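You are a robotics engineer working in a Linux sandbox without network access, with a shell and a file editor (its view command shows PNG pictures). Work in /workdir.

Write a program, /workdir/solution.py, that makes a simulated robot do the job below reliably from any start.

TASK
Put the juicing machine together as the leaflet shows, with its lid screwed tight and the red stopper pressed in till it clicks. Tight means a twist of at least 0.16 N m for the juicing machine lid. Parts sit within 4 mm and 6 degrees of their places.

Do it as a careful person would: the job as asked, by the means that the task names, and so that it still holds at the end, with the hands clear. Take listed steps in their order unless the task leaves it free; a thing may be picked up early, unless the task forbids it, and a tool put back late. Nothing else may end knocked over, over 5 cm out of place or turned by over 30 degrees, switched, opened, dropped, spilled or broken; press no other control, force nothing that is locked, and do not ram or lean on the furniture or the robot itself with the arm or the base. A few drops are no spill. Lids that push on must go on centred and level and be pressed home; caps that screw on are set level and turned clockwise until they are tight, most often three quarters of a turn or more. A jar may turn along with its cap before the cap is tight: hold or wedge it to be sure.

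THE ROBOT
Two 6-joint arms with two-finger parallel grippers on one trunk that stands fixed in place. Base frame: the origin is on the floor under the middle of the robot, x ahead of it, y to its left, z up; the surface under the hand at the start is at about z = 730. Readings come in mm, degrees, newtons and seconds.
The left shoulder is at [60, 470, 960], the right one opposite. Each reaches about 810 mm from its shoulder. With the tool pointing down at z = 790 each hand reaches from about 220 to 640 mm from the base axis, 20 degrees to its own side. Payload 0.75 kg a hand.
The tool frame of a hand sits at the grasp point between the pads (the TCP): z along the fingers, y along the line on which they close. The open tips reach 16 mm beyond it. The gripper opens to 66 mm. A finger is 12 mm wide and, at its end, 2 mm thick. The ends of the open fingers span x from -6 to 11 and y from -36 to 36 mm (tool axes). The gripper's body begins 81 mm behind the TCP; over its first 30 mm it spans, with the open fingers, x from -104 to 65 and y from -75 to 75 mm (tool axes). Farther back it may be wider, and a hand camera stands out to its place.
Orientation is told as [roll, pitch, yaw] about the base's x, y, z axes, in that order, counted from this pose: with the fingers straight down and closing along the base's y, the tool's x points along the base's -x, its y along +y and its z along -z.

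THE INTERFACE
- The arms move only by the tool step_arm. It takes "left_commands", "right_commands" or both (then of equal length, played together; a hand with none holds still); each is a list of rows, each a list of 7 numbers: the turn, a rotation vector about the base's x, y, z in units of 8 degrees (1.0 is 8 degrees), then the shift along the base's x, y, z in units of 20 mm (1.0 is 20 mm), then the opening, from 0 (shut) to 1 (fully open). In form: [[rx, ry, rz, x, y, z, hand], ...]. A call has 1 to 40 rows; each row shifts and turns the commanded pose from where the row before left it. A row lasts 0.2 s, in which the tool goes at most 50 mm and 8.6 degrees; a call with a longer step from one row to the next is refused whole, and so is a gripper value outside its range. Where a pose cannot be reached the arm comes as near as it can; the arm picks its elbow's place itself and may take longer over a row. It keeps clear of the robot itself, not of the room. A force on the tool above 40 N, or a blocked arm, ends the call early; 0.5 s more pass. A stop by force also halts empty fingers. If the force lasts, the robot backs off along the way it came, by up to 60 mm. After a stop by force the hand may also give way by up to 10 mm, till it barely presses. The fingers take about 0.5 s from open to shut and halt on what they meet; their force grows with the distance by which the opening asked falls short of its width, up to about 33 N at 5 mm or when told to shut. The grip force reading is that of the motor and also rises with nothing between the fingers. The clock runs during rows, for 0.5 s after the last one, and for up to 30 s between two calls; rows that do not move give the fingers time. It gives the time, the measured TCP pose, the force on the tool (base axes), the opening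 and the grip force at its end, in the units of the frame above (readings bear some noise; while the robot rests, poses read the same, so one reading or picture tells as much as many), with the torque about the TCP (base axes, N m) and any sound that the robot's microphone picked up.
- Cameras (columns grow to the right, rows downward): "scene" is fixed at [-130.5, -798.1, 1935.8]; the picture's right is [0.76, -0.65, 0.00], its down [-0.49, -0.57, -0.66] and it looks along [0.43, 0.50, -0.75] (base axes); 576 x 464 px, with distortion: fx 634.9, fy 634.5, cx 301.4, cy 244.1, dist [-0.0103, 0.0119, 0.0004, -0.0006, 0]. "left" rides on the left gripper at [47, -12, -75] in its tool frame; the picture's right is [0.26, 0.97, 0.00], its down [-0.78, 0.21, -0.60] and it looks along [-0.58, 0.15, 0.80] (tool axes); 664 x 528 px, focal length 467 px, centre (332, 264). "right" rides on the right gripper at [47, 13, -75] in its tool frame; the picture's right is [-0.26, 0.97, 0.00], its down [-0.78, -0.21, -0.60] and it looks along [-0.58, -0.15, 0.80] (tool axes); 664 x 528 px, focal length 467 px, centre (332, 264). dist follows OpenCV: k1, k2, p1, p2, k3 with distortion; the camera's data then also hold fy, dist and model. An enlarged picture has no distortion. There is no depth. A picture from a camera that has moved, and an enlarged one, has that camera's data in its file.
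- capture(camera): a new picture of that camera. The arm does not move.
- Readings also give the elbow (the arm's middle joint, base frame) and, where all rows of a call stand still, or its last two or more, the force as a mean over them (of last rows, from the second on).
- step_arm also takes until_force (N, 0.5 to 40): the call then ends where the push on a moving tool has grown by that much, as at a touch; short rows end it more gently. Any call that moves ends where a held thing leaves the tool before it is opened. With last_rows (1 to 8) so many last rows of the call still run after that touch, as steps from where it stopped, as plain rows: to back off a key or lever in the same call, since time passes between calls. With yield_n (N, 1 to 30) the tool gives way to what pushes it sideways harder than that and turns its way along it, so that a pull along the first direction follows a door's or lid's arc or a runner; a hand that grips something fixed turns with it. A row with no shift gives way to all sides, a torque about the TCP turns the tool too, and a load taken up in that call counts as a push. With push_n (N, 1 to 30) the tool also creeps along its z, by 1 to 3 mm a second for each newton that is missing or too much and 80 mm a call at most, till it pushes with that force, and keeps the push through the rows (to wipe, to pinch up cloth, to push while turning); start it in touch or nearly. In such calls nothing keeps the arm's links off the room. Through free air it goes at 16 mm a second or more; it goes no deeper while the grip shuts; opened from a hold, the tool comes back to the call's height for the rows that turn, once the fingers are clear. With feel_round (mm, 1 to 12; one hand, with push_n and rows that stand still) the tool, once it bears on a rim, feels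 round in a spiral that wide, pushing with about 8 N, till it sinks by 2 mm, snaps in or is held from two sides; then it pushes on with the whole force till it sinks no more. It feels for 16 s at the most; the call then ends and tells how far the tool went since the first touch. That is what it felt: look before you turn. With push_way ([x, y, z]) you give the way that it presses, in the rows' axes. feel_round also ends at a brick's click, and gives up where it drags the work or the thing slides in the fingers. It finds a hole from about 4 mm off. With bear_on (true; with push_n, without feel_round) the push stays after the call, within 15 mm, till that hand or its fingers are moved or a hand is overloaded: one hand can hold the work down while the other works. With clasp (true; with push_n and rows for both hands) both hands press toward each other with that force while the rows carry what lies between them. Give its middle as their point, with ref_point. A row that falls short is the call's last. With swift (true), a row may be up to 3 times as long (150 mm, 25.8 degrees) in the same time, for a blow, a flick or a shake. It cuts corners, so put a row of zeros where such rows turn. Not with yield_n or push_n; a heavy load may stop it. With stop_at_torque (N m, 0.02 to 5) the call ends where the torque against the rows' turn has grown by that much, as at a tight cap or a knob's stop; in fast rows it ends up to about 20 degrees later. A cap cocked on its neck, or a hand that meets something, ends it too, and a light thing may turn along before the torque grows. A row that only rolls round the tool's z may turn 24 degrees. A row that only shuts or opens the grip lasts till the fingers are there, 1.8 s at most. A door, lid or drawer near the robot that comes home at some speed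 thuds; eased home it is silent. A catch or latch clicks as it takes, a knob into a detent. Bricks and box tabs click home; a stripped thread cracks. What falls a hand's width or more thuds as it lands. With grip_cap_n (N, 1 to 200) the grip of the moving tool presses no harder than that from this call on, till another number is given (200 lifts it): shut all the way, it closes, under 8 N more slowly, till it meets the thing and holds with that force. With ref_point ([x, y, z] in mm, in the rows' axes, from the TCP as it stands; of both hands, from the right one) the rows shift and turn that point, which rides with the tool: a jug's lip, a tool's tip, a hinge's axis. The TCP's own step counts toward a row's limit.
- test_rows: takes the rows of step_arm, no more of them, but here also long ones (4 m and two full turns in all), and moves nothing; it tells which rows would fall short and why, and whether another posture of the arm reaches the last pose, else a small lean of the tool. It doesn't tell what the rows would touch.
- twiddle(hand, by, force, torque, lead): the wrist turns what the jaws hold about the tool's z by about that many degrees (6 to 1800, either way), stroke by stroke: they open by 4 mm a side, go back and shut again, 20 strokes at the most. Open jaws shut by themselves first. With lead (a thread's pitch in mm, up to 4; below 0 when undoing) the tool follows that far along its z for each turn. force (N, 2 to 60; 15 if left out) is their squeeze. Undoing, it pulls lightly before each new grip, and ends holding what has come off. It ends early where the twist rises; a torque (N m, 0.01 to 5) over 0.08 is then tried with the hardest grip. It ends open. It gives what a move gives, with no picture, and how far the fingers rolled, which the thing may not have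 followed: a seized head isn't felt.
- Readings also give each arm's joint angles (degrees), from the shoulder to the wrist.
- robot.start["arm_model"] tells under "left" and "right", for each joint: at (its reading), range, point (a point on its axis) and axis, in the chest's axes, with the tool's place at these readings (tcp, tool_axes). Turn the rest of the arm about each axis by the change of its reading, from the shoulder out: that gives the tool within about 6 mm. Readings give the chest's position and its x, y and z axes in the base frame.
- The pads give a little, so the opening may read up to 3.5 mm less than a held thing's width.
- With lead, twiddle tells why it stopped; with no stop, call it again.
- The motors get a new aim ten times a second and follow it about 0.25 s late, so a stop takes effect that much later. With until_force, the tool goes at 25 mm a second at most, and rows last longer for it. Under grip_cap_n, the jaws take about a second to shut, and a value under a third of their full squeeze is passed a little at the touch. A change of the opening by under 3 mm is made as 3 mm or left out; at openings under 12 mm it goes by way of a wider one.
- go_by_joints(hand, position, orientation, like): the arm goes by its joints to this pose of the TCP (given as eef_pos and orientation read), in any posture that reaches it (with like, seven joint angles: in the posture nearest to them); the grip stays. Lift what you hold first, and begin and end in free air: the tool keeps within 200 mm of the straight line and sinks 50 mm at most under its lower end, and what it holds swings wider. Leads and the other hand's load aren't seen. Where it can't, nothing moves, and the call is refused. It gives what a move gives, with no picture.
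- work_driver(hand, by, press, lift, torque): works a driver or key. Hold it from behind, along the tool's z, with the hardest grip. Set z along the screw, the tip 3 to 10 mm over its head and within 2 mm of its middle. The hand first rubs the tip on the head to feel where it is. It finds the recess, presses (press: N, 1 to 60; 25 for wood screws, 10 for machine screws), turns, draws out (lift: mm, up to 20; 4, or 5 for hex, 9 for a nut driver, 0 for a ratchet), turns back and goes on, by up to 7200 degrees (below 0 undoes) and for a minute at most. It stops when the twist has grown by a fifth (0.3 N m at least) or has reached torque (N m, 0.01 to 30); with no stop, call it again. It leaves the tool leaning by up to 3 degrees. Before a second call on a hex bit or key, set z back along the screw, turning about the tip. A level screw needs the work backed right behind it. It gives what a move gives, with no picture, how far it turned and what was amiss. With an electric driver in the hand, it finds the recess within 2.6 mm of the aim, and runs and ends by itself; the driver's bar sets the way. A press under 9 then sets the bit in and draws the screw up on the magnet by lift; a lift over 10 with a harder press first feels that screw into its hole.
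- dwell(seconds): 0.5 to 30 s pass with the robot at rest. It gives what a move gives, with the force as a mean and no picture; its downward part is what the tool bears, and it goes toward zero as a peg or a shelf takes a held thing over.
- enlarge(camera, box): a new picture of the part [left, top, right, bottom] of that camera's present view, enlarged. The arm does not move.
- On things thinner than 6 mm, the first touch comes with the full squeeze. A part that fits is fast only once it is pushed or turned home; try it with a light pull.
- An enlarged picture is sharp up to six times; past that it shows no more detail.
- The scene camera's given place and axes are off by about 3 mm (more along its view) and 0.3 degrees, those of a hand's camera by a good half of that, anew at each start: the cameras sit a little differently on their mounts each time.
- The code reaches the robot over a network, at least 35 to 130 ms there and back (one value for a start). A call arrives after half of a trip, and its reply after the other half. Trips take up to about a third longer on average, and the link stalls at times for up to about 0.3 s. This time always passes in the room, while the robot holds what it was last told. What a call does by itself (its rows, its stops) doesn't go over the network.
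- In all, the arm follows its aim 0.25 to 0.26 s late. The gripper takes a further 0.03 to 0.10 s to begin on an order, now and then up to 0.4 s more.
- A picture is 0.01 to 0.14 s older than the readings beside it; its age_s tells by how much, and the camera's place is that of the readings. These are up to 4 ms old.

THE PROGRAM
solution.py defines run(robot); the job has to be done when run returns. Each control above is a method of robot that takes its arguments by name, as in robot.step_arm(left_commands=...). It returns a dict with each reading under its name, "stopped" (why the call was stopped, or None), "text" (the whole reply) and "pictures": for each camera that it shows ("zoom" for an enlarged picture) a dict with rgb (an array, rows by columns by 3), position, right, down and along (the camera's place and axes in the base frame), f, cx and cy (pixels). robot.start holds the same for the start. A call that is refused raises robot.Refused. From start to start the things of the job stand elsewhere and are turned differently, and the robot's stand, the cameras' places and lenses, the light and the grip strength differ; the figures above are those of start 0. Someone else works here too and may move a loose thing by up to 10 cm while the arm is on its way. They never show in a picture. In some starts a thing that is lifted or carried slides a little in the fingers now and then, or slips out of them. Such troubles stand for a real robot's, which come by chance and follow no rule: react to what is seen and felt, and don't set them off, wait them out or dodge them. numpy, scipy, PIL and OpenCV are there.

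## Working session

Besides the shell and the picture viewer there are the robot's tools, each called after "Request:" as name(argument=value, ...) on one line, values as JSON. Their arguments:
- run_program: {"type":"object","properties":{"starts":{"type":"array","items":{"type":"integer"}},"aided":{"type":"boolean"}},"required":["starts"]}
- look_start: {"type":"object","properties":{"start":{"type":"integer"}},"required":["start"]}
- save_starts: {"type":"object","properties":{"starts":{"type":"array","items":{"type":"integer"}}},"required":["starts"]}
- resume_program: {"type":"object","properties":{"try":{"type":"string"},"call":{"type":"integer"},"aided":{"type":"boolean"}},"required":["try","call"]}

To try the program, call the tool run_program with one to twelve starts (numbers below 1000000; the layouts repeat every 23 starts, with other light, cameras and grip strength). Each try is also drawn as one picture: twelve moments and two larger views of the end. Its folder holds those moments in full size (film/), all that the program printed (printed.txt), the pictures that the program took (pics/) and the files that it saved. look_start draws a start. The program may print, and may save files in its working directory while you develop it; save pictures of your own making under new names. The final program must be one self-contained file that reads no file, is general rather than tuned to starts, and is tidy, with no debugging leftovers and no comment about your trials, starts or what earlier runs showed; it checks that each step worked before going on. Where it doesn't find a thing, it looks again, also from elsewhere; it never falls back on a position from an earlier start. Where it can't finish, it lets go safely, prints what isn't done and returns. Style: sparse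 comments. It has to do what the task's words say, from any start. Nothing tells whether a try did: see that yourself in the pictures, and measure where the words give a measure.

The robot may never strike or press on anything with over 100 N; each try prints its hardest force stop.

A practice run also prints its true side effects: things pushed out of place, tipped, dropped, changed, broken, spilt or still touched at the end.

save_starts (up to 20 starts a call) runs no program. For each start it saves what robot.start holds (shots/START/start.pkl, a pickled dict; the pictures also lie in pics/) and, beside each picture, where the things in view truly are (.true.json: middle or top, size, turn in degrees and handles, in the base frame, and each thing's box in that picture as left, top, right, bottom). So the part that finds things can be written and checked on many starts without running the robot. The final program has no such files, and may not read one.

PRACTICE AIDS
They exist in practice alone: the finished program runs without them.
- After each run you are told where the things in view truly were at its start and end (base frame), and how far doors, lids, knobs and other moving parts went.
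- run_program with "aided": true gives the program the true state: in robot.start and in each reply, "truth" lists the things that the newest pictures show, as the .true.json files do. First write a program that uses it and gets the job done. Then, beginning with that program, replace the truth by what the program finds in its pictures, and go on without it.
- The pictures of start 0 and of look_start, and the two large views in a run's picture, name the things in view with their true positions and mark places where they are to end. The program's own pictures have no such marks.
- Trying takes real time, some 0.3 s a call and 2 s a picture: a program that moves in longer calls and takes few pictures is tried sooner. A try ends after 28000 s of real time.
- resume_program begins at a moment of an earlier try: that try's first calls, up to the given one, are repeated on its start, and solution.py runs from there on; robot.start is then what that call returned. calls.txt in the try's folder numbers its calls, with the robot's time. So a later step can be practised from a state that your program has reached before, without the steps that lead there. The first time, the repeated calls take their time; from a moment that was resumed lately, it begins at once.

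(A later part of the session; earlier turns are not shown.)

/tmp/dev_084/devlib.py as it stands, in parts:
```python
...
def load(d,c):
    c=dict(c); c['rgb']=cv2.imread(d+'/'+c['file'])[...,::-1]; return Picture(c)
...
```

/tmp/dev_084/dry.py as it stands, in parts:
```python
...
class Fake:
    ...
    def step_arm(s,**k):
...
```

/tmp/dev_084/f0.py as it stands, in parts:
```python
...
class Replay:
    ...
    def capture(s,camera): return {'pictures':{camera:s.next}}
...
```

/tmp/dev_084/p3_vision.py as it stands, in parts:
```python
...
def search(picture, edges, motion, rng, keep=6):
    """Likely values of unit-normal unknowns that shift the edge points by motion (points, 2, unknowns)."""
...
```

View /tmp/m.png

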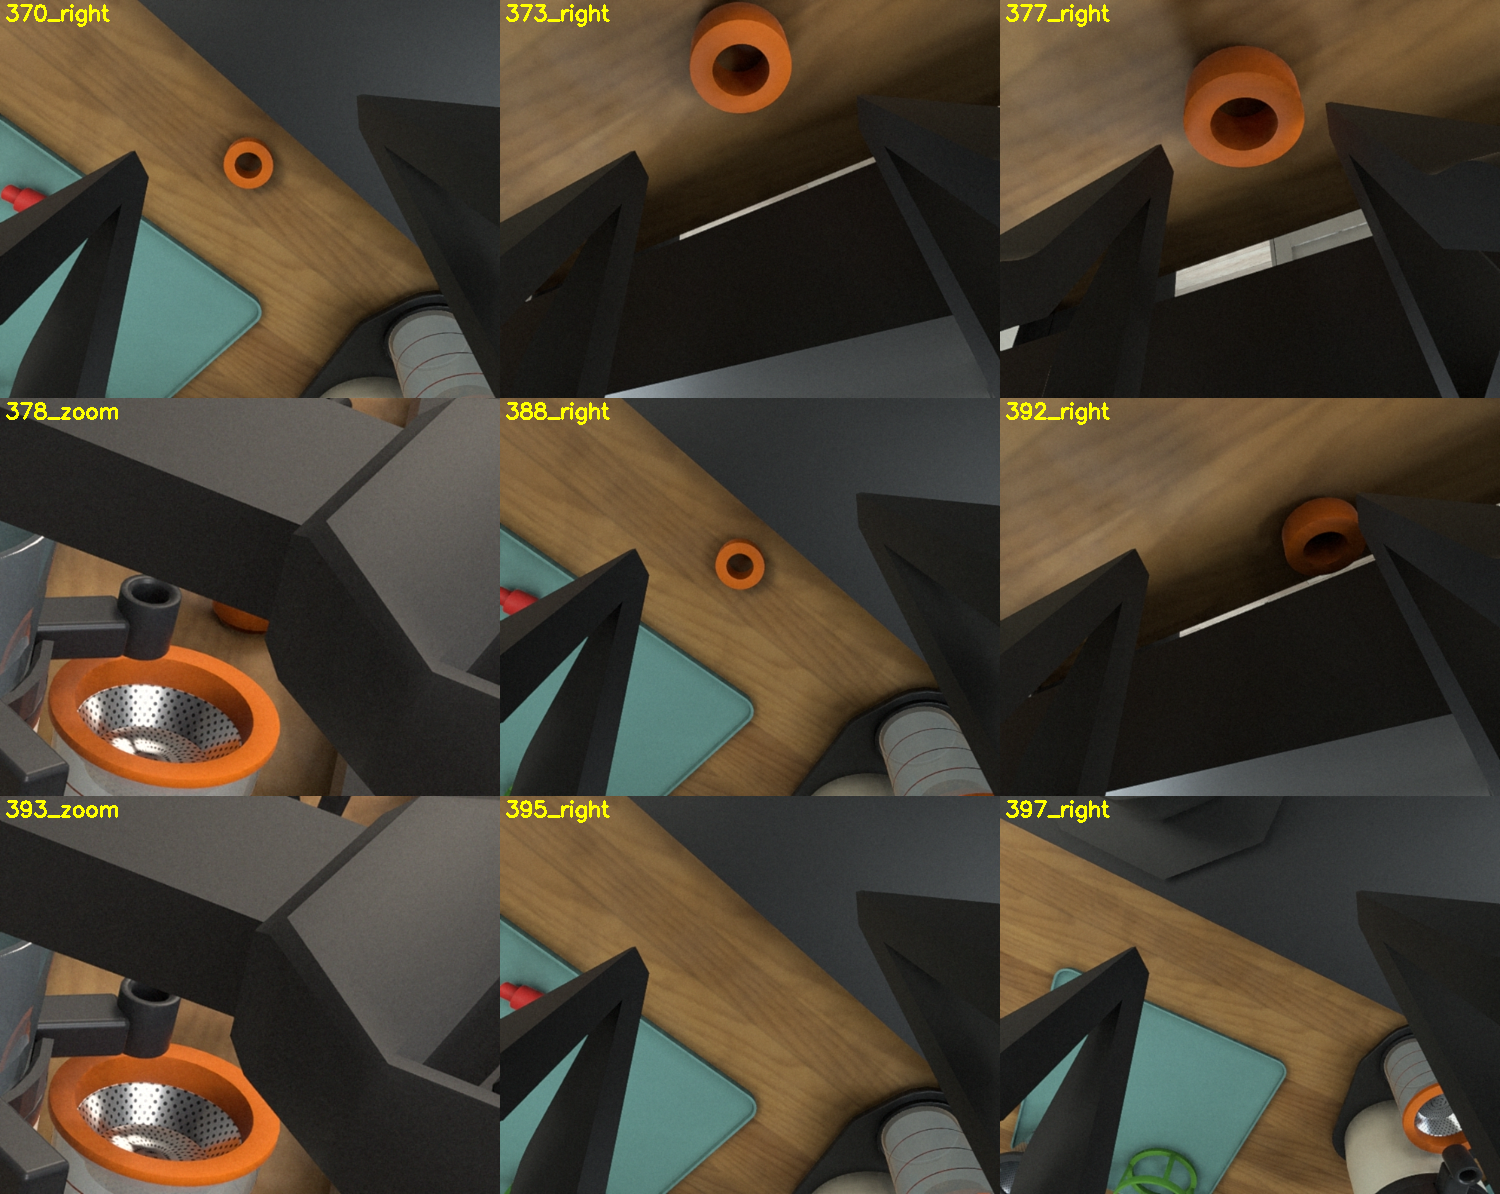

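```bash
cd /workdir && sed -n 368,396p runs/084_start236/calls.txt | tr '\n' ';'; echo; grep -n "STAND" dev/p*.py | head; grep -n "def jaws" -A22 dev/p5_motion.py; grep -n "def reach" -A24 dev/p5_motion.py; cat dev/harness.py | head -120
```

```text
368 441.1 s capture;369 441.4 s enlarge;370 448.4 s step_arm;371 448.5 s capture;372 451.2 s step_arm;373 451.4 s capture;374 454.7 s step_arm;375 454.8 s capture;376 455.1 s enlarge;377 459.8 s step_arm;378 459.9 s capture;379 463.3 s step_arm;380 463.4 s capture;381 467.2 s step_arm;382 467.3 s capture;383 467.7 s enlarge;384 471.8 s step_arm;385 471.9 s capture;386 474.2 s step_arm;387 474.4 s capture;388 478.9 s step_arm;389 479.1 s capture;390 479.4 s enlarge;391 483.9 s step_arm;392 484.0 s capture;393 486.7 s step_arm;394 486.9 s capture;395 490.8 s step_arm;396 490.9 s capture;
dev/p2_shapes.py:99:STAND_FRONT, STAND_TOP = 177.0, 837.0
dev/p2_shapes.py:100:STAND = Shape([Hull(box((-150, STAND_FRONT), (-520, 520), (TABLE, STAND_TOP)), -2.0)])
dev/p4_world.py:201:        robot = [(STAND, frame())] + [solid for arm in self.arms.values() for solid in arm.solids()]
dev/p5_motion.py:58:        stand = beyond(x - STAND_FRONT, z - STAND_TOP)
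dev/p6_find.py:143:        spots = spots[((behind[:, 0] < -10) | (behind[:, 1] < 0)) & (spots[:, 0] > STAND_FRONT)]
dev/p7_job.py:104:        screens += other.solids(busy[0] if busy else None) + [(STAND, frame())]
258:    def jaws(self, arm, gap, **options):
259-        arm.opening = float(np.clip(gap / FULL_GAP, 0, 1))
260-        return self.play(arm, [[0] * 6 + [arm.opening]] * 2, **options)
261-
262-
263-def viewpoint(arm, target, heading, dip, distance):
264-    """The tool pose from which the hand's camera sees the target between the open fingers."""
265-    axes = about("z", heading) @ about("y", dip - 60) @ DOWN_POSE
266-    sight = axes @ unit((-0.5, 0.13 * arm.side, 0.866))
267-    return frame(target - distance * sight - axes @ (47, -12 * arm.side, -75), axes)
214:    def reach(self, arm, pose, within=1.0, point=None, speed=80.0):
215-        """Goes straight to the pose, and corrects what the soft joints leave over."""
216-        if arm.slack(pose) < -3:
217-            raise Failure(f"the {arm.name} hand cannot reach so far")
218-        local = np.zeros(3) if point is None else carry(inverse(arm.pose), point)
219-        if length_of(arm.pose, pose) > 15:
220-            self.check(arm, self.straight(arm, pose, speed))
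221-        for limit in within + np.array([0, 0, 0, 0, 0.8, 1.6, 2.4]):
222-            miss = norm((carry(pose, local) - carry(arm.pose, local)) * (1, 1, 0.5))
223-            if miss < limit and norm(twist_between(arm.pose, pose)[3:]) / DEG < 1 + limit / 2:
224-                return
225-            if norm(arm.force) > 22:
226-                self.relax(arm)
227-                raise Failure(f"the {arm.name} hand meets something")
228-            self.check(arm, self.nudge(arm, pose, carry(arm.pose, local)))
229-        if norm(arm.place - pose[:3, 3]) > 7:
230-            raise Failure(f"the {arm.name} hand falls short")
231-
232-    def travel(self, arm, pose):
233-        """Goes to the pose round whatever is in the way, the slower the narrower the way is."""
234-        space = Space(self.world, arm)
235-        for margin in (18, 18, 13, 13, 9):
236-            joints = space.route(arm.joints(arm.pose), arm.joints(pose), self.world.rng, margin)
237-            if joints is not None:
238-                arm.sag = (arm.sag + SAG) / 2
"""dev only: wraps the robot, logs calls, truth and pictures"""
import sys; sys.path.insert(0,'/workdir/dev')
import devlib,traceback,json
from devlib import *
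class Spy:
    def __init__(s,robot):
        s.robot=robot; s.start=robot.start; s.Refused=robot.Refused; s.calls=[]; s.truth={}; s.t=0; s.take(robot.start); s.last={}; s.n0=0
    def take(s,r):
        s.fresh={NAMES[t['name']]:t for t in r.get('truth',[]) if t['name'] in NAMES}; s.truth.update(s.fresh); s.t=r.get('time',s.t)
    def __getattr__(s,k):
        def f(**a):
            r=getattr(s.robot,k)(**a); s.take(r)
            if 'left_eef_pos' in r: s.last={q:v for q,v in r.items() if q not in('pictures','truth')}
            s.calls.append((k,a,{q:v for q,v in r.items() if q not in('pictures','truth','arm_model')}))
            s.pics=r.get('pictures')
            extra=[l for l in r['text'].split('\n') if not l.startswith(('left_','right_','left joints','right joints','chest','time','stops so far','stopped in'))] if k not in('capture','enlarge') else []
            if r.get('stopped') or extra: P('   !!',k,r.get('stopped'),extra)
            return r
        return f
LOG=None; SPY=None
def P(*a): print('%4.0f #%d'%(SPY.t,SPY.n0+len(SPY.calls)),*a,file=LOG,flush=True)
def wrap(cls,name,before=None,after=None):
    if not hasattr(cls,name): return
    f=getattr(cls,name)
    def g(s,*a,**k):
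        if before: before(s,*a,**k)
        r=f(s,*a,**k)
        if after: after(s,r,*a,**k)
        return r
    setattr(cls,name,g)
def true_off(n):
    T=SPY.truth
    if n not in T or 'base' not in T: return ''
    t=T[n]; B=true_pose(T['base']); c=carry(inverse(B),t['centre'])
    return 'true%s in base %s z %s tilt %s yaw %.0f'%('' if n in SPY.fresh else '(old)',c[:2].round(1),np.array(t['foot_top_z'])-730,t['tilt'],wrapped(t['yaw']-T['base']['yaw']))
def instrument():
    def look_after(w,found,name,*a,**k):
        P('    look',name,' '.join('%s%s%.0f'%(b.name[:5].replace(' ',''),'?' if b.vague else ':',100*v) for b,v in found.items()) or 'NONE')
        if SAVE:
            pic=w.picture; e,_=w.edges(pic,w.known()); cv2.imwrite('o%04d.jpg'%(SPY.n0+len(SPY.calls)),draw(pic,e) if len(e.points) else pic.rgb[...,::-1])
    wrap(World,'look',after=look_after)
    def reach_after(m,r,arm,pose,within=1,point=None,*a,**k):
        t=twist_between(arm.pose,pose); P('   reach',arm.name,t[:3].round(1),(t[3:]/DEG).round(1))
    wrap(Mover,'reach',after=reach_after)
    def nudge_after(m,r,arm,pose,point,*a,**k):
        if k.get('touching'): t=twist_between(arm.pose,pose); P('   nudge',arm.name,'z %.1f'%(arm.place[2]-730),t[:3].round(1),(t[3:]/DEG).round(1),arm.force)
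    wrap(Mover,'nudge',after=nudge_after)
    wrap(Mover,'jaws',after=lambda m,r,arm,gap,**k:P('   jaws',gap,'->',arm.gap,r[arm.name+'_grasp_force']))
    def exam_after(e,r,body,*a,**k):
        j=JOB; p=inverse(j.base.pose)@body.pose; arm=body.parent if isinstance(body.parent,Arm) else None
        s='%.2f in base %s'%(r,carry(p,body.shape.middle)[:2].round(1))+' z %.1f'%p[2,3]
        if body.name in j.seats and j.seats[body.name].offset(body)[0]<60: s+=' off %.1f z %.1f tilt %.1f'%j.seats[body.name].offset(body)
        P('  held' if arm else '  free',body.name,s,*(('F',arm.force) if arm else ()),'|',true_off(body.name))
    wrap(Eyes,'examine',after=exam_after)
    def refind_after(e,r,body,views):
        t=SPY.truth.get(body.name,{}); ev=[v.evidence(body,body.pose[None],False) for v in views]
        P('  refind',body.name,'%.2f'%r,body.middle.round(),'tilt %.0f'%tilt_of(body.pose),'shares',np.round(LAST[0],2),'ev',[(round(float(a[0]),2),round(float(b[0]),2)) for a,b in ev],'n',[len(e.world.edges(v.picture,[body])[0].points) for v in views],'| true',t.get('centre'),t.get('tilt'))
    LAST=[0]; wrap(Eyes,'trial',after=lambda e,r,*a:LAST.__setitem__(0,r))
    wrap(Eyes,'refind',after=refind_after)
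    def spot_after(e,r,arm,body,*a):
        if r in (0,1): return
        t=SPY.truth.get(body.name,{}); v=View(e.world,e.world.picture,e.world.cameras[arm.name]); ev=v.evidence(body,body.pose[None],False)
        P('  SPOT',body.name,'%.2f'%r,'ev %.2f/%.2f'%(ev[0][0],ev[1][0]),body.middle.round(),'tilt %.0f'%tilt_of(body.pose),'miss %.0f'%norm(body.middle-t.get('centre',0)),'true tilt',t.get('tilt'),'' if body.name in SPY.fresh else '(old)')
    wrap(Eyes,'spot',after=spot_after)
    wrap(Hands,'choose',after=lambda j,r,arm,body,*a,**k:P(' choose',body.name,'cost %.1f'%r[2],'z at pick',(body.pose@r[0])[:3,2],*(('put',r[1][:3,2],r[1][:3,3].round()) if r[1] is not None else ())))
    def strain_after(m,r,arm,pose,force,*a,**k):
        if force[2]<0: P('   strain',force[2],'z %.1f'%(arm.place[2]-730),twist_between(arm.pose,pose)[:2].round(1),arm.force)
    wrap(Mover,'strain',after=strain_after)
    wrap(Mover,'roll',after=lambda m,r,arm,*a,**k:P('   roll',a,'j6 %.0f'%arm.joints(arm.read)[5],'z %.1f'%(arm.place[2]-730),r[arm.name+'_ft_torque'][2],arm.force))
    if 1: wrap(Job,"best_pull",after=lambda j,r,*a:P('  pull',r[0].round(),'%.1f'%r[1],'base',j.base.place.round(1),'%.1f'%bearing(j.base.pose[:,0]),'true',true_pose(SPY.truth['base'])[:2,3].round() if 'base' in SPY.truth else '',SPY.truth.get('base',{}).get('yaw',-90)+90,[a.force for a in j.arms.values()]))
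    for cls,ns in ((Job,('pull_base','make_room','move','install','dropped','locate','stand_back','review')),(Eyes,('survey','inspect','watch','scan')),(Hands,('approach','pick','lower','release','press','screw','set_aside'))):
        for n in ns: wrap(cls,n,before=lambda j,*a,n=n,**k:P(('' if n in('survey','pull_base','install') else ' ')+n.upper(),*[getattr(x,'name',x) for x in a if isinstance(x,(str,Body,Arm,Exception))]))
    def inst_after(j,r,body):
        T(body.name); checkpoint(j,body.name)
    wrap(Job,'install',after=inst_after); wrap(Job,'pull_base',after=lambda j,r,*a:checkpoint(j,'pull'))
    def say(*a):
        e=sys.exc_info()[1]; tb=traceback.extract_tb(e.__traceback__) if e else []
        P('SAY',*a,' < '.join('%s:%d'%(t.name,t.lineno) for t in tb[::-1] if 'harness' not in t.filename))
    devlib.print=say
def full(robot,resume=None):
    job=begin(robot,resume)
    def go():
        if resume is not None: Eyes.survey=lambda s:None
        try: job.assemble()
        except Failure as e: P('EXC gave up',e,job.todo); print('gave up',job.todo); job.withdraw()
    guarded(go,job)
def checkpoint(job,tag):
    w=job.world; keep=w.robot,job.mover.robot,w.lenses,getattr(w,'picture',None); w.robot=job.mover.robot=w.picture=None
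    pickle.dump((SPY.n0+len(SPY.calls),job),open('ck_%s.pkl'%tag,'wb')); w.robot,job.mover.robot,w.lenses,w.picture=keep
    P('CHECKPOINT',tag)
SAVE=True
def begin(robot,resume=None):
    global LOG,SPY,JOB
    LOG=open('log.txt','w'); SPY=Spy(robot); instrument()
    if 'pictures' in robot.start and robot.start['time']==0: JOB=Job(SPY); return JOB
    SPY.n0,old=pickle.load(open(resume,'rb')); JOB=rebuild(old,SPY)
    return JOB
def rebuild(old,robot):
    w=old.world; w.robot=robot
    for n,b in w.things.items(): b.shape=SHAPES['tray' if 'tray' in n else n]
    keep=devlib.World; devlib.World=lambda r:w
    job=Job(robot); devlib.World=keep
    for n,b in w.things.items(): b.grip=getattr(b,'grip',None) or GRIPS.get(n)
    if not hasattr(w,'seen'):
        w.seen=set()
        for a in w.arms.values(): a.sag=SAG
        for b in w.things.values(): b.fallen=False
    for k in ('todo','owner','main'):
        if hasattr(old,k): setattr(job,k,getattr(old,k))
    return job
def finish():
    pickle.dump(SPY.calls,open('calls.pkl','wb')); import resource; P('cpu %.0f mem %d'%(time.process_time(),resource.getrusage(0).ru_maxrss/1000))
def T(*names): P('  TRUTH',*['%s: %s;'%(n,true_off(n)) for n in names])
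def guarded(f,job=None):
    try: f()
    except Exception as e:
        tb=traceback.extract_tb(e.__traceback__); P('EXC',type(e).__name__,e,' < '.join('%s:%d'%(t.name,t.lineno) for t in tb[::-1] if 'harness' not in t.filename)); print(type(e).__name__,e)
    if job: checkpoint(job,'end')
    finish()
def afresh(robot,number,first,n0):
```

```bash
cd /workdir && cat > solution.py <<'E'
def run(robot):
    def show(r):
        print({k: r[k] for k in r if k.startswith("right_") or k in ("time", "stopped")})
        print([(t["name"], t.get("centre"), t.get("tilt")) for t in r.get("truth", []) if "seal" in t["name"]])
    show(robot.start)
    show(robot.capture(camera="right"))
    show(robot.step_arm(right_commands=[[0] * 7] * 3))
E
```

```text
(no output)
```

Request:
resume_program(try="084_start236", call=344, aided=true)

```text
start 236: the program ran to its end; ended at 396 s after 2 calls; force stops 0; side effects: slow seal is still touched; picture: runs/085_start236/film.png
truly, at the start (base frame, mm): juicing machine base middle [521.0, -64.0, 823.0], turned -88.0 degrees; pulp cup middle [481.0, -474.0, 782.0], turned -90.0 degrees; juice beaker middle [480.0, -274.0, 782.0], turned -90.0 degrees; froth sieve middle [276.0, -512.0, 745.0], turned 80.0 degrees; juicing bowl middle [567.0, 355.0, 777.0], turned -93.0 degrees; shaft seal middle [228.0, -327.0, 740.0], turned -78.0 degrees; wiper cage middle [605.0, -298.0, 766.0], turned -90.0 degrees; strainer basket middle [633.0, -469.0, 772.0], turned 145.0 degrees; juicing auger middle [463.0, 205.0, 775.0], turned -93.0 degrees; feed hopper middle [588.0, 198.0, 757.0], turned -93.0 degrees; food pusher middle [361.0, 230.0, 780.0], turned -93.0 degrees; juicing machine lid middle [402.0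, 371.0, 775.0], turned -93.0 degrees; spout stopper middle [376.0, -449.0, 746.0], turned -78.0 degrees; juicing machine fittings tray middle [505.0, -374.0, 734.0], turned -90.0 degrees; juicing machine parts tray middle [490.0, 293.0, 734.0], turned -93.0 degrees
truly, at the end (base frame, mm): juicing machine base middle [327.0, -26.0, 823.0], turned -101.0 degrees; pulp cup middle [277.0, 59.0, 789.0], turned -174.0 degrees; juice beaker middle [250.0, -83.0, 788.0], turned -123.0 degrees; froth sieve middle [251.0, -81.0, 825.0], turned -13.0 degrees; juicing bowl middle [347.0, -30.0, 912.0], turned -99.0 degrees; shaft seal middle [228.0, -326.0, 740.0], turned -79.0 degrees; wiper cage middle [605.0, -298.0, 766.0], turned -90.0 degrees; juicing auger middle [463.0, 205.0, 775.0], turned -93.0 degrees; feed hopper middle [588.0, 198.0, 757.0], turned -93.0 degrees; food pusher middle [361.0, 230.0, 780.0], turned -93.0 degrees; juicing machine lid middle [402.0, 371.0, 775.0], turned -93.0 degrees; juicing machine fittings tray middle [505.0, -374.0, 734.0], turned -90.0 degrees; juicing machine parts tray middle [490.0, 293.0, 734.0], turned -93.0 degrees
{'stopped': None, 'time': 394.9, 'right_eef_pos': [232.4, -325.7, 756.2], 'right_orientation': [-0.9, -16.4, 164.5], 'right_force': [1.0, 0.3, 3.3], 'right_mean force': [1.08, 0.39, 1.33], 'right_ft_torque': [0.05, -0.01, -0.01], 'right_finger_gap': 33.5, 'right_grasp_force': 9.0, 'right_joint angles': [29.2, 18.0, 0.0, 140.6, 21.7, 34.5, -154.6], 'right_elbow': [190.0, -396.9, 1227.1]}
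[('shaft seal', [228.0, -326.0, 740.0], 0)]
{'stopped': None}
[('shaft seal', [228.0, -326.0, 740.0], 0)]
{'stopped': None, 'time': 396.3, 'right_eef_pos': [232.3, -325.7, 756.2], 'right_orientation': [-0.9, -16.4, 164.5], 'right_force': [0.4, 1.0, 2.7], 'right_mean force': [0.58, 0.24, 2.16], 'right_ft_torque': [0.08, -0.09, -0.03], 'right_finger_gap': 34.7, 'right_grasp_force': 6.1, 'right_joint angles': [29.2, 18.0, 0.0, 140.6, 21.7, 34.5, -154.6], 'right_elbow': [190.0, -396.9, 1227.1]}
[('shaft seal', [228.0, -326.0, 740.0], 0)]
```

```bash
cd /workdir && cp /tmp/solution_084.py solution.py && ls runs | tail -2
```

```text
084_start242
085_start236
```

```bash
cd /workdir && python3 - <<'E'
import glob,re,collections,numpy as np
gaps=collections.defaultdict(list)
for f in glob.glob('runs/0[67]*_start*/log.txt'):
    cur=None
    for l in open(f):
        m=re.search(r'PICK (\w+) (\w+)',l)
        if m: cur=m.group(2); continue
        m=re.search(r'jaws 0 -> (\S+)',l)
        if m and cur: gaps[cur].append(float(m.group(1))); cur=None
for k,v in gaps.items():
    v=np.sort(v); print(k,len(v),v[:6],np.median(v),v[-4:])
E
cat > solution.py <<'E'
def run(robot):
    r = robot.start
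    print({k: r[k] for k in r if k in ("time", "stopped", "right_eef_pos", "right_force")})
    for camera in ("right", "scene"):
        r = robot.capture(camera=camera)
        print([(t["name"], t.get("centre"), t.get("tilt")) for t in r.get("truth", []) if "seal" in t["name"]])
E
```

```text
seal 73 [32.9 33.8 34.  34.  34.1 34.2] 35.2 [36.6 36.7 36.9 37.9]
cup 70 [1.1 1.2 1.3 1.3 1.3 1.3] 2.2 [58.3 59.4 64.8 65.6]
beaker 62 [1.2 1.2 1.3 1.3 1.3 1.3] 2.2 [2.7 2.7 2.7 3.2]
sieve 63 [9.2 9.3 9.4 9.4 9.4 9.4] 10.3 [11.1 11.1 11.3 56.4]
bowl 60 [2.7 2.7 2.8 2.8 2.8 2.8] 3.2 [4.1 4.1 4.1 4.1]
cage 57 [2.7 2.7 2.7 2.7 2.7 2.7] 3.5 [4.2 4.3 4.3 4.3]
strainer 57 [9.8 9.8 9.9 9.9 9.9 9.9] 10.9 [11.4 11.5 11.5 11.5]
auger 54 [20.6 20.6 20.6 20.6 20.7 20.7] 21.0 [21.2 21.3 21.3 21.5]
lid 59 [ 4.1 52.4 52.4 52.4 52.4 52.4] 52.9 [53.3 53.4 53.4 53.6]
hopper 52 [0.9 1.  1.  1.  1.  1. ] 1.45 [2.  2.1 2.1 5.7]
pusher 47 [30.3 30.4 30.4 30.6 30.6 30.7] 30.9 [31.5 31.6 31.7 31.9]
stopper 55 [19.2 19.2 19.2 19.2 19.2 19.2] 19.5 [19.9 19.9 19.9 20. ]
```

Request:
resume_program(try="084_start236", call=352, aided=true)

```text
start 236: the program ran to its end; ended at 414 s after 2 calls; force stops 0; side effects: none; picture: runs/086_start236/film.png
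truly, at the start (base frame, mm): juicing machine base middle [521.0, -64.0, 823.0], turned -88.0 degrees; pulp cup middle [481.0, -474.0, 782.0], turned -90.0 degrees; juice beaker middle [480.0, -274.0, 782.0], turned -90.0 degrees; froth sieve middle [276.0, -512.0, 745.0], turned 80.0 degrees; juicing bowl middle [567.0, 355.0, 777.0], turned -93.0 degrees; shaft seal middle [228.0, -327.0, 740.0], turned -78.0 degrees; wiper cage middle [605.0, -298.0, 766.0], turned -90.0 degrees; strainer basket middle [633.0, -469.0, 772.0], turned 145.0 degrees; juicing auger middle [463.0, 205.0, 775.0], turned -93.0 degrees; feed hopper middle [588.0, 198.0, 757.0], turned -93.0 degrees; food pusher middle [361.0, 230.0, 780.0], turned -93.0 degrees; juicing machine lid middle [402.0, 371.0, 775.0], turned -93.0 degrees; spout stopper middle [376.0, -449.0, 746.0], turned -78.0 degrees; juicing machine fittings tray middle [505.0, -374.0, 734.0], turned -90.0 degrees; juicing machine parts tray middle [490.0, 293.0, 734.0], turned -93.0 degrees
truly, at the end (base frame, mm): juicing machine base middle [327.0, -26.0, 823.0], turned -101.0 degrees; pulp cup middle [277.0, 59.0, 789.0], turned -174.0 degrees; juice beaker middle [250.0, -83.0, 788.0], turned -123.0 degrees; froth sieve middle [251.0, -81.0, 825.0], turned -13.0 degrees; juicing bowl middle [347.0, -30.0, 912.0], turned -99.0 degrees; shaft seal middle [171.0, -340.0, 740.0], turned -79.0 degrees; wiper cage middle [605.0, -298.0, 766.0], turned -90.0 degrees; juicing auger middle [463.0, 205.0, 775.0], turned -93.0 degrees; feed hopper middle [588.0, 198.0, 757.0], turned -93.0 degrees; food pusher middle [361.0, 230.0, 780.0], turned -93.0 degrees; juicing machine lid middle [402.0, 371.0, 775.0], turned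 -93.0 degrees; juicing machine fittings tray middle [505.0, -374.0, 734.0], turned -90.0 degrees; juicing machine parts tray middle [490.0, 293.0, 734.0], turned -93.0 degrees
{'stopped': None, 'time': 414.1, 'right_eef_pos': [232.1, -326.0, 806.4], 'right_force': [0.1, 0.2, 1.5]}
[('shaft seal', [171.0, -340.0, 740.0], 0)]
[('shaft seal', [171.0, -340.0, 740.0], 0)]
```

```bash
cd /workdir && cp /tmp/solution_084.py solution.py && ls runs | tail -2
```

```text
085_start236
086_start236
```

```bash
cd /workdir && sed -n 1,125p dev/p5_motion.py; sed -n 125,160p dev/p6_find.py; grep -n "\.width" dev/p*.py
```

```text
# ---------------------------------------------------------------- moving

CAMERA = Shape([Hull(box((30, 65), (-25, 25), (-100, -65)))])
LEAFLET = Shape([Hull(box((205, 210), (-260, 220), (0, 260)))])
SKIN_STEP = 5.0
EASY_RANGE = JOINT_RANGE + [(10, -10), (10, -10), (17, -10), (10, -10), (10, -10), (10, -10)]
OUT_OF_REACH = "out of reach"
STIFFNESS = np.array([1170, 2400, 3700, 1100, 3000, 170])  # N mm for each degree that a joint lags


class Failure(Exception):
    """A step did not work out."""


class Missing(Failure):
    """A thing is nowhere on the table."""


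class Blocked(Failure):
    """A hand cannot get to where it is wanted."""


def length_of(start, end):
    twist = twist_between(start, end)
    return max(norm(twist[:3]), norm(twist[3:]) / DEG * 5)


def beyond(across, above):
    """The distance from a block, given how far a point lies past its side and past its top."""
    return np.hypot(np.maximum(across, 0), np.maximum(above, 0)) + np.minimum(np.maximum(across, above), 0)


class Space:
    """The room as one arm has to mind it, with its jaws at some gap and with some load."""

    def __init__(self, world, arm, ignore=(), gap=None, busy=()):
        self.arm, other = arm, world.other(arm)
        fine = [(body.shape, body.pose) for body in world.known()
                if body not in ignore and body.parent is not arm and "tray" not in body.name]
        coarse = [] if other in ignore else other.solids() + [solid for pose in busy for solid in other.solids(pose)]
        tray = world.things["left tray"]
        if tray.local is not None:
            coarse.append((LEAFLET, tray.pose))
        self.tree = cKDTree(np.concatenate([carry(pose, shape.skin(SKIN_STEP)) for shape, pose in fine]
                                           + [carry(pose, shape.skin(14.0)) for shape, pose in coarse]),
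                            balanced_tree=False, compact_nodes=False)
        gap = arm.gap if gap is None else gap
        self.hand = np.concatenate([shape.skin(7.0) + (0, side * gap / 2, 0) for side, shape in FINGERS.items()]
                                   + [PALM.skin(11.0), CAMERA.skin(11.0)])
        if arm.load and arm.load not in ignore:
            self.hand = np.r_[self.hand, carry(arm.load.local, arm.load.shape.skin(8.0))]

    def clearance(self, joints, enough=30.0):
        frames = self.arm.chain(np.atleast_2d(joints))
        points = np.concatenate([carry_all(frames[5], self.hand), carry_all(frames[3], LINK.skin(25.0))], 1)
        distance = self.tree.query(points, distance_upper_bound=enough)[0]
        x, y, z = np.moveaxis(points, 2, 0)
        stand = beyond(x - STAND_FRONT, z - STAND_TOP)
        pedestal = beyond(np.hypot(x - 60, np.abs(y) - 470) - 120, z - 880)
        return np.minimum(np.min([distance, z - TABLE + 3, stand, pedestal], axis=(0, 2)), enough)

    def cost(self, *stations, margin=16.0):
        """How awkward each way of working is, given the tool poses that it takes; infinite if it cannot be done."""
        slack = np.min([self.arm.slack(poses) for poses in stations], axis=0)
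        cost = np.where(slack > 2, (np.maximum(14 - slack, 0) / 5) ** 2, np.inf)
        fit = np.isfinite(cost)
        if fit.any():
            clear = np.min([self.clearance(self.arm.joints(poses[fit]), margin) for poses in stations], axis=0)
            squeeze = ((margin - clear) / 5) ** 2 + np.maximum(margin - 11 - clear, 0) ** 2
            cost[fit] += np.where(clear > margin - 14, squeeze, np.inf)
        return cost

    def swept(self, start, end):
        count = int((np.abs(end - start) * (10, 10, 8, 3, 4, 2.2)).max() / 18) + 2
        return np.linspace(start, end, count)

    def way_out(self, joints, margin):
        """Joint angles that lead straight out of a tight spot, as far as that helps."""
        arm, pose = self.arm, self.arm.chain(joints)[5]
        best = self.clearance(joints, margin)[0], joints[None]
        inward = unit((arm.shoulder - pose[:3, 3]) * (1, 1, 0))
        for way in (UP, -pose[:3, 2], unit(UP + 0.4 * inward), inward):
            if best[0] >= margin:
                break
            poses = shifted(pose, np.arange(0, 170, 12)[:, None] * way)
            path = arm.joints(poses)
            clear = self.clearance(path, margin)
            usable = np.cumprod((clear > clear[0] - 2) & (arm.slack(poses) > min(arm.slack(pose) - 1, 7)))
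            last = (clear * usable).argmax()
            if clear[last] > best[0] + 1:
                best = clear[last], path[:last + 1]
        return best[1]

    def route(self, start, end, rng, margin):
        """Joint angles from start to end along which everything keeps clear; None if there are none."""
        arm = self.arm
        leaving, entering = self.way_out(start, margin), self.way_out(end, margin)
        start, end = leaving[-1], entering[-1]
        ends = self.clearance([start, end], margin)
        between = arm.chain(start + rng.choice([0, 0, 0.25, 0.5, 0.75, 1, 1], (90, 1)) * (end - start))[5]
        back = between[:, :3, 3] - arm.shoulder
        back = -back / np.linalg.norm(back, axis=1)[:, None] * (1, 1, 0) * rng.random((90, 1)) ** 2 * 220
        rise = UP * rng.random((90, 1)) ** 1.5 * 260
        detours = arm.joints(shifted(between, back + rise + rng.normal(0, 20, (90, 3))))
        detours = np.clip(detours - arm.offsets, *EASY_RANGE.T) + arm.offsets
        nodes = np.r_[[start, end], detours[self.clearance(detours, margin) >= margin]]
        cost = np.linalg.norm((nodes[:, None] - nodes) * (3, 3, 2, 1, 1, 0.7), axis=2) + 8
        passed = {}
        for _ in range(250):
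            before = dijkstra(cost, indices=1, return_predecessors=True)[1]
            if before[0] < 0:
                break
            path = [0]
            while path[-1] != 1:
                path.append(before[path[-1]])
            for i, j in zip(path, path[1:]):
                if (i, j) not in passed:
                    sweep = self.swept(nodes[i], nodes[j])
                    steps = np.arange(len(sweep))
                    needed = np.minimum(ends[0] - 1.5 + 2 * steps if i == 0 else margin,
                                        ends[1] - 1.5 + 2 * steps[::-1] if j == 1 else margin)
                    passed[i, j] = (self.clearance(sweep, margin) >= np.minimum(needed, margin)).all()
                if not passed[i, j]:
                    cost[i, j] = cost[j, i] = 0
                    break
    elif lying:
        spots = grid(xs, ys, 6.0, range(0, 360, 15 if body.shape.size > 40 else 45))
        rounds = [(12, 3, range(0, 360, 15)), (3, 1, (-8, -4, 0, 4, 8))]
    else:
        spots = grid(xs, ys, 5.0)
        rounds = [(6, 1.5, [0])] + [(0, 1, range(0, 360, 2)), (2, 1, (-2, -1, 0, 1, 2))] * (body.name in KEYED)

    def rate(spots, coarse):
        points = spots * (1, 1, 0)
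        points[:, 2] = TABLE if large else floor_under(world, points)
        poses, scores = frame(points, about("z", spots[:, 2])) @ posture, np.zeros(len(spots))
        for group in [spots[:, 2] == angle for angle in np.unique(spots[:, 2])] if lying else [slice(None)]:
            score, shown = np.sum([view.evidence(body, poses[group], coarse) for view in views], axis=0)
            scores[group] = score / (shown + 0.6)
        return scores, poses

    if not large:
        behind = carry(inverse(world.things["left tray"].pose), spots * (1, 1, 0)) - LEAFLET.corners.min(0)
        spots = spots[((behind[:, 0] < -10) | (behind[:, 1] < 0)) & (spots[:, 0] > STAND_FRONT)]
    for other in world.known():
        if other is not body and "tray" not in other.name and not large:
            centre = other.middle if other.lying else other.place
            taken = np.linalg.norm(spots[:, :2] - centre[:2], axis=1) < min(other.shape.radius, 60)
            if other.name == "base" and not body.fallen:
                taken |= (np.abs(carry(inverse(other.pose), spots * (1, 1, 0))[:, :2] + (90, 0)) < (60, 115)).all(1)
            spots = spots[~taken]
    rough, results = rate(spots, True)[0], []
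    for _ in range(3):
        spot = spots[rough.argmax()]
        rough[np.linalg.norm((spots - spot)[:, :2], axis=1) < 20] = -1
        for reach, step, turns in rounds:
            near = spot + grid((-reach, reach + 0.1), (-reach, reach + 0.1), step, turns)
            scores, poses = rate(near, False)
            spot = near[scores.argmax()]
        results.append((poses[scores.argmax()], scores.max()))
    return max(results, key=lambda result: result[1])[0]
dev/p7_job.py:11:        self.radius, self.width, self.gap, self.force = radius, width, gap, force
dev/p7_job.py:332:        if not max(grip.width - 4.5, 0.3) < arm.gap < grip.width + 4:
dev/p7_job.py:345:        return arm.load is not None and arm.gap > max(arm.load.grip.width - 6, 0.3)
```

```bash
cd /workdir && cat runs/084_start236/pics/392_right.json; echo; cat runs/084_start236/pics/377_right.json; echo; cat runs/084_start236/pics/395_right.json; python3 - <<'E'
import cv2,numpy as np
ims=[cv2.imread('/workdir/runs/084_start236/pics/%s.png'%n) for n in ('392_right','377_right')]
im=np.hstack(ims).astype(float)/255
cv2.imwrite('/tmp/m.png',(255*im**0.5).astype(np.uint8))
E
```

```text
{"position": [292.3, -354.7, 866.1], "right": [-0.4985, -0.8637, 0.0745], "down": [-0.5075, 0.3605, 0.7827], "along": [-0.7029, 0.3523, -0.6179], "f": 467.0, "cx": 332.0, "cy": 264.0, "age_s": 0.034}
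{"position": [292.4, -356.4, 833.5], "right": [-0.496, -0.8659, 0.0659], "down": [-0.5038, 0.3488, 0.7903], "along": [-0.7072, 0.3588, -0.6092], "f": 467.0, "cx": 332.0, "cy": 264.0, "age_s": 0.037}
{"position": [151.9, -371.0, 1006.5], "right": [-0.6444, 0.764, -0.0326], "down": [0.6937, 0.6019, 0.3956], "along": [0.3218, 0.2324, -0.9178], "f": 467.0, "cx": 332.0, "cy": 264.0, "age_s": 0.03}
```

View /tmp/m.png

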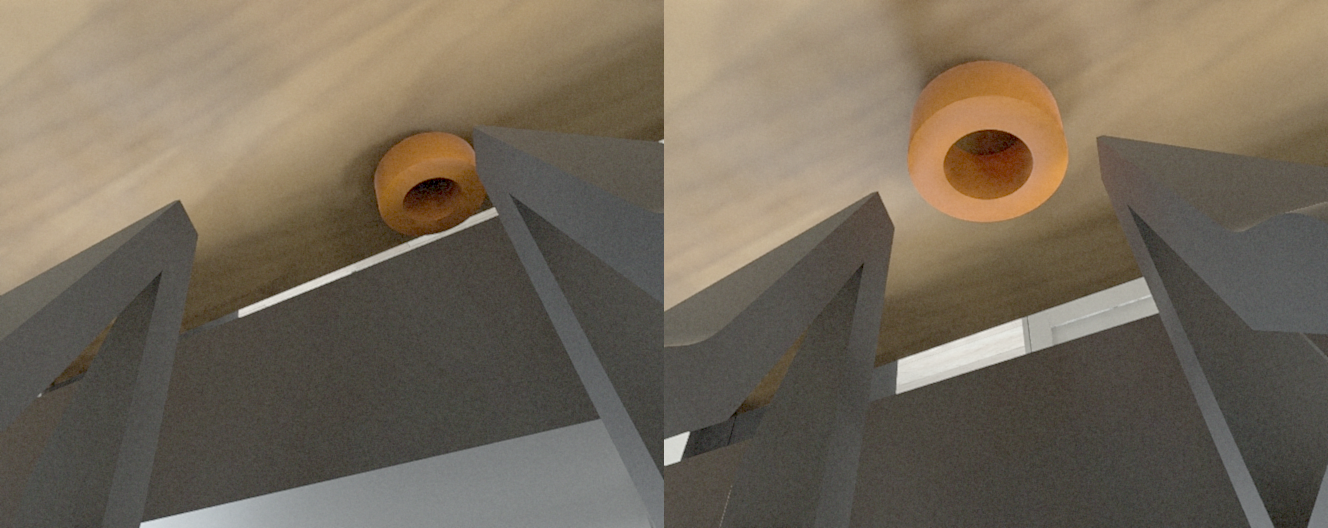

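```bash
cd /workdir && python3 - <<'E'
import json,numpy as np
def ray(n,u,v):
    c=json.load(open('runs/084_start236/pics/%s.json'%n)); d=np.array(c['along'])+np.array(c['right'])*(u-332)/467+np.array(c['down'])*(v-264)/467
    return np.array(c['position']),d
for name,pts in (('lower',[('392_right',240,317),('392_right',497,218),('377_right',897-664,394),('377_right',1158-664,315)]),('upper',[('392_right',142,522),('392_right',598,419)])):
    for n,u,v in pts:
        p,d=ray(n,u,v); print(name,n,[(x,(p+d*(x-p[0])/d[0]).round(1)[2]) for x in (160,170,177)])
for n,u,v in [('392_right',240,310),('392_right',495,208),('377_right',897-664,360),('377_right',1143-664,278)]:
    p,d=ray(n,u,v); print('table edge',(p+d*(730-p[2])/d[2]).round(1))
E
sed -n 95,100p dev/p2_shapes.py; sed -n 190,225p dev/p4_world.py; sed -n 1,60p dev/p6_find.py; sed -n 125,212p dev/p5_motion.py
```

```text
lower 392_right [(160, np.float64(757.5)), (170, np.float64(765.7)), (177, np.float64(771.4))]
lower 392_right [(160, np.float64(759.4)), (170, np.float64(767.5)), (177, np.float64(773.1))]
lower 377_right [(160, np.float64(761.6)), (170, np.float64(767.0)), (177, np.float64(770.8))]
lower 377_right [(160, np.float64(762.6)), (170, np.float64(768.0)), (177, np.float64(771.7))]
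upper 392_right [(160, np.float64(829.5)), (170, np.float64(832.3)), (177, np.float64(834.2))]
upper 392_right [(160, np.float64(829.9)), (170, np.float64(832.7)), (177, np.float64(834.6))]
table edge [ 131.9 -218.   730. ]
table edge [ 130.3 -353.2  730. ]
table edge [ 133.9 -218.4  730. ]
table edge [ 131.4 -338.7  730. ]
FINGERS = {side: finger_shape(side) for side in (-1, 1)}
PALM = Shape([Hull(box((-22, 30), (-75, 75), (-100, -71)), 2.0), Hull(box((-42, 28), (-32, 32), (-215, -100)), 2.0),
              Hull(box((-118, -42), (-24, 24), (-152, -108)), 2.0)])
LINK = Shape([Hull(box((-28, 28), (-32, 32), (-20, 320)))])
STAND_FRONT, STAND_TOP = 177.0, 837.0
STAND = Shape([Hull(box((-150, STAND_FRONT), (-520, 520), (TABLE, STAND_TOP)), -2.0)])
        change = np.eye(self.UNKNOWNS) + body.unknowns.T @ (slope - body.unknowns)
        self.covariance = change @ self.covariance @ change.T
        body.parent, body.local = parent, inverse(parent.pose) @ pose if parent else pose

    def clicked(self):
        return "click" in self.heard or "snap" in self.heard

    def known(self):
        return [body for body in self.things.values() if body.local is not None]

    def screens(self):
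        robot = [(STAND, frame())] + [solid for arm in self.arms.values() for solid in arm.solids()]
        return [(body.shape, body.pose) for body in self.known()] + robot

    def shoot(self, name, point=None, width=None):
        """A new picture; with a point, enlarged until it is that wide there."""
        lens, reply = self.lenses[name], None
        if point is not None:
            pixel, depth = lens.project(self.cameras[name].pose, point)
            half = lens.size / 2 * np.clip(width * lens.f / max(depth, 1) / lens.size[1], 1 / 6, 1)
            if half[0] < 0.4 * lens.size[0]:
                pixel = np.clip(pixel, half, lens.size - half)
                reply = self.robot.enlarge(camera=name, box=[int(v) for v in np.r_[pixel - half, pixel + half]])
        picture = Picture(reply["pictures"]["zoom"] if reply else self.robot.capture(camera=name)["pictures"][name])
        picture.camera = self.cameras[name]
        if name in self.arms:
            self.moved(self.arms[name], picture.pose @ inverse(self.mounts[name]))
        return picture

    def edges(self, picture, bodies):
        edges = Edges(picture, picture.camera.pose, [(body.shape, body.pose) for body in bodies], self.screens())
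        motion = edges.by_eye @ picture.camera.slope()
        for owner, body in enumerate(bodies):
            mine = edges.owner == owner
            motion[mine] += edges.by_body[mine] @ body.slope()
        return edges, motion
# ---------------------------------------------------------------- finding things

# Colours as log green, log red over green and log green over blue.
PAINT = {"beaker": (5.1, -0.08, 0.0), "cup": (4.3, -0.05, -0.02), "sieve": (4.8, 0.6, 0.7),
         "bowl": (4.7, -0.13, -0.03), "seal": (4.8, 0.6, 0.7), "cage": (4.85, -0.37, 0.5),
         "strainer": (4.3, -0.04, -0.02), "auger": (4.3, 0.31, 0.26), "lid": (4.6, -0.1, -0.03),
         "hopper": (5.25, 0.0, 0.06), "pusher": (4.15, -0.03, -0.01), "stopper": (4.15, 1.1, 0.03),
         "left tray": (4.85, -0.28, 0.0), "right tray": (4.85, -0.28, 0.0)}
KEYED = ("base", "bowl", "left tray", "right tray")
# The tilts at which a part can rest, the usual one first.
POSTURES = {"beaker": (0, 86), "cup": (0, 86), "sieve": (0, 180), "seal": (0, 88, 180), "cage": (0, 88),
            "strainer": (0, 73), "auger": (0, 84), "lid": (0, 124), "hopper": (0, 61, 180), "pusher": (0, 83),
            "stopper": (90, 180)}


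class View:
    """A picture kept together with the pose that its camera had beside an anchor, a thing at rest."""

    def __init__(self, world, picture, anchor):
        self.picture, self.anchor = picture, anchor
        self.local = inverse(anchor.pose) @ picture.camera.pose
        level = np.log(cv2.blur(picture.rgb, (3, 3)).astype(np.float32) + 12)
        self.tint = np.dstack([level[..., 1], level[..., 0] - level[..., 1], level[..., 1] - level[..., 2]])
        cells = np.moveaxis(np.indices(picture.size // 8 + 1), 0, 2).reshape(-1, 2) * 8 + 4
        far = self.eye[:3, 3] + 3000 * picture.rays(self.eye, cells)
        hidden = np.any([shape.hides(pose, self.eye[:3, 3], far)
                         for arm in world.arms.values() for shape, pose in arm.solids()], axis=0)
        self.free = ~hidden.reshape(picture.size // 8 + 1)

    @property
    def eye(self):
        return self.anchor.pose @ self.local

    def sample(self, poses, points):
        pixels, depth = self.picture.project(self.eye, carry_all(poses, points))
        whole = np.clip(pixels, 0, self.picture.size - 1).astype(np.int32)
        free = self.free[whole[..., 0] // 8, whole[..., 1] // 8]
        return pixels, whole, free & self.picture.inside(pixels) & (depth > 40)

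    def shades(self, body):
        """The brightness all over the body, as far as it shows."""
        _, whole, free = self.sample(body.pose[None], body.shape.skin(SKIN_STEP))
        return self.tint[whole[..., 1], whole[..., 0], 0][free]

    def evidence(self, body, poses, coarse):
        """How well the body would explain the picture at each pose, and how much of it would show."""
        shape, rng = body.shape, np.random.default_rng(0)
        score, shown = np.zeros((2, len(poses)))
        middles, depth = self.picture.project(self.eye, poses[:, :3, :3] @ shape.middle + poses[:, :3, 3])
        chosen = (depth > 60) & self.picture.inside(middles, -40)
        if not chosen.any():
            return score, shown
        poses = poses[chosen]
        eyes = np.einsum("nji,nj->ni", poses[:, :3, :3], self.eye[:3, 3] - poses[:, :3, 3])
        if body.name not in KEYED:
            poses = poses @ spun(np.arctan2(eyes[:, 1], eyes[:, 0]) / DEG)
            eyes = np.c_[np.hypot(eyes[:, 0], eyes[:, 1]), 0 * eyes[:, 0], eyes[:, 2]]
        eye = np.median(eyes, axis=0)
        points, tangents, _ = shape.edges(eye, shape.size / 20)
        seen = rng.permutation(np.flatnonzero(~shape.hides(frame(), eye, points)))[:50 if coarse else 250]
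                    break
            else:
                legs = [self.swept(nodes[i], nodes[j])[1:] for i, j in zip(path, path[1:])]
                return np.concatenate([leaving[1:], *legs, entering[-2::-1]])
        return None


class Mover:
    """Moves the hands to true poses."""

    def __init__(self, world):
        self.world, self.robot = world, world.robot

    def play(self, arm, rows, **options):
        self.world.seen.clear()
        for first in range(0, len(rows), 40):
            reply = self.robot.step_arm(**{arm.name + "_commands": rows[first:first + 40]}, **options)
            self.world.note(reply)
            if OUT_OF_REACH in reply["text"]:
                reply = dict(reply, stopped=OUT_OF_REACH)
            if reply["stopped"]:
                break
        return reply

    def command(self, arm, aims, rest=1, **options):
        """Sends the joints' aims, one a row, and notes how far the joints end up behind the last one."""
        poses = arm.chain(np.r_[[arm.joints(arm.read) + arm.lag], aims] + arm.sag)[5]
        steps = [twist_between(*pair) for pair in zip(poses, poses[1:])] + [np.zeros(6)] * rest
        reply = self.play(arm, [[*(step[3:] / DEG / 8).tolist(), *(step[:3] / 20).tolist(), arm.opening]
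                                for step in steps], **options)
        arm.lag = np.zeros(6) if reply["stopped"] else aims[-1] - arm.joints(arm.read)
        return reply

    def drive(self, arm, path, touching=False, **options):
        """Goes through these joint readings, aiming each joint ahead by what its friction holds back."""
        start, lag, aims = arm.joints(arm.read), arm.lag, []
        steps = np.diff(np.r_[[start], path], axis=0)
        for joints, step in zip(path, steps):
            wrist = arm.chain(joints)[4][:2, 3] - arm.shoulder[:2]
            band = np.array([0.1, 0.33 + 0.001 * norm(wrist), 0.3, 0.18, 0.2, 0.1])
            lag = np.clip(lag + 6 * step, -band, band)
            aims.append(joints + lag)
        reply = self.command(arm, aims, **options)
        held_up = touching and arm.read[2, 3] > arm.chain(path[-1])[5][2, 3] + 0.5
        if not held_up and not reply["stopped"]:
            # A joint that went one way all along lags by its whole friction band; the rest is sag.
            moved = arm.joints(arm.read) - start
            one_way = (np.abs(moved) > 0.15) & (np.abs(steps).sum(0) < np.abs(steps.sum(0)) + 0.2)
            lag = np.where(one_way, np.sign(moved) * band, np.clip(arm.lag, -band, band))
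            arm.sag, arm.lag = arm.sag + arm.lag - lag, lag
        return reply

    def strain(self, arm, pose, force, rows=4):
        """Aims beyond the pose by as much as it takes to exert this force there."""
        now = arm.joints(arm.read)
        lag = arm.joints(arm.reading_for(pose)) - now + force @ arm.jacobian()[:3] / DEG / STIFFNESS
        lag[0] = np.clip(lag[0], -6.5, 6.5)
        rows = max(rows, int(np.abs(lag - arm.lag).max() / 1.5) + 1)
        return self.command(arm, now + np.linspace(arm.lag, lag, rows + 1)[1:])

    def follow(self, arm, poses, speed, **options):
        """Leads the hand through the poses, gently at both ends; speed is in mm a second."""
        path = [arm.read] + [arm.reading_for(pose) for pose in poses]
        marks = np.cumsum([0] + [length_of(a, b) + 1e-6 for a, b in zip(path, path[1:])])
        count = int(marks[-1] / (0.2 * speed)) + 1
        if count > 2:
            count += 2
        pace = np.minimum(np.minimum(np.arange(count), np.arange(count)[::-1]) + 1, 3)
        joints = []
        for place in np.interp(np.cumsum(pace) / pace.sum() * marks[-1], marks, np.arange(len(path))):
            i = min(int(place), len(path) - 2)
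            joints.append(arm.joints(twisted(path[i], twist_between(path[i], path[i + 1]) * (place - i))))
        return self.drive(arm, joints, **options)

    def straight(self, arm, pose, speed=80.0, **options):
        count = int(length_of(arm.pose, pose) / 25) + 1
        twist = twist_between(arm.pose, pose)
        return self.follow(arm, [twisted(arm.pose, twist * (i + 1) / count) for i in range(count)], speed, **options)

    def nudge(self, arm, pose, point, **options):
        """A short move that gets one point right, and spares the large joints small steps as they stick."""
        weigh = lever(point - arm.place) / spread(0.2, 0.7)[:, None]
        rates, miss = weigh @ arm.jacobian(), weigh @ twist_between(arm.pose, pose)
        moving = np.abs(np.linalg.solve(rates, miss)) >= (0.15, 0.7, 0, 0, 0, 0)
        change = np.linalg.lstsq(rates * moving, miss, rcond=1e-6)[0]
        change /= max(np.abs(change).max() / 8, 1)
        steps = np.linspace(0, change, int(np.abs(change).max() / 2.5) + 2)[1:]
        return self.drive(arm, arm.joints(arm.read) + steps, **options)
```

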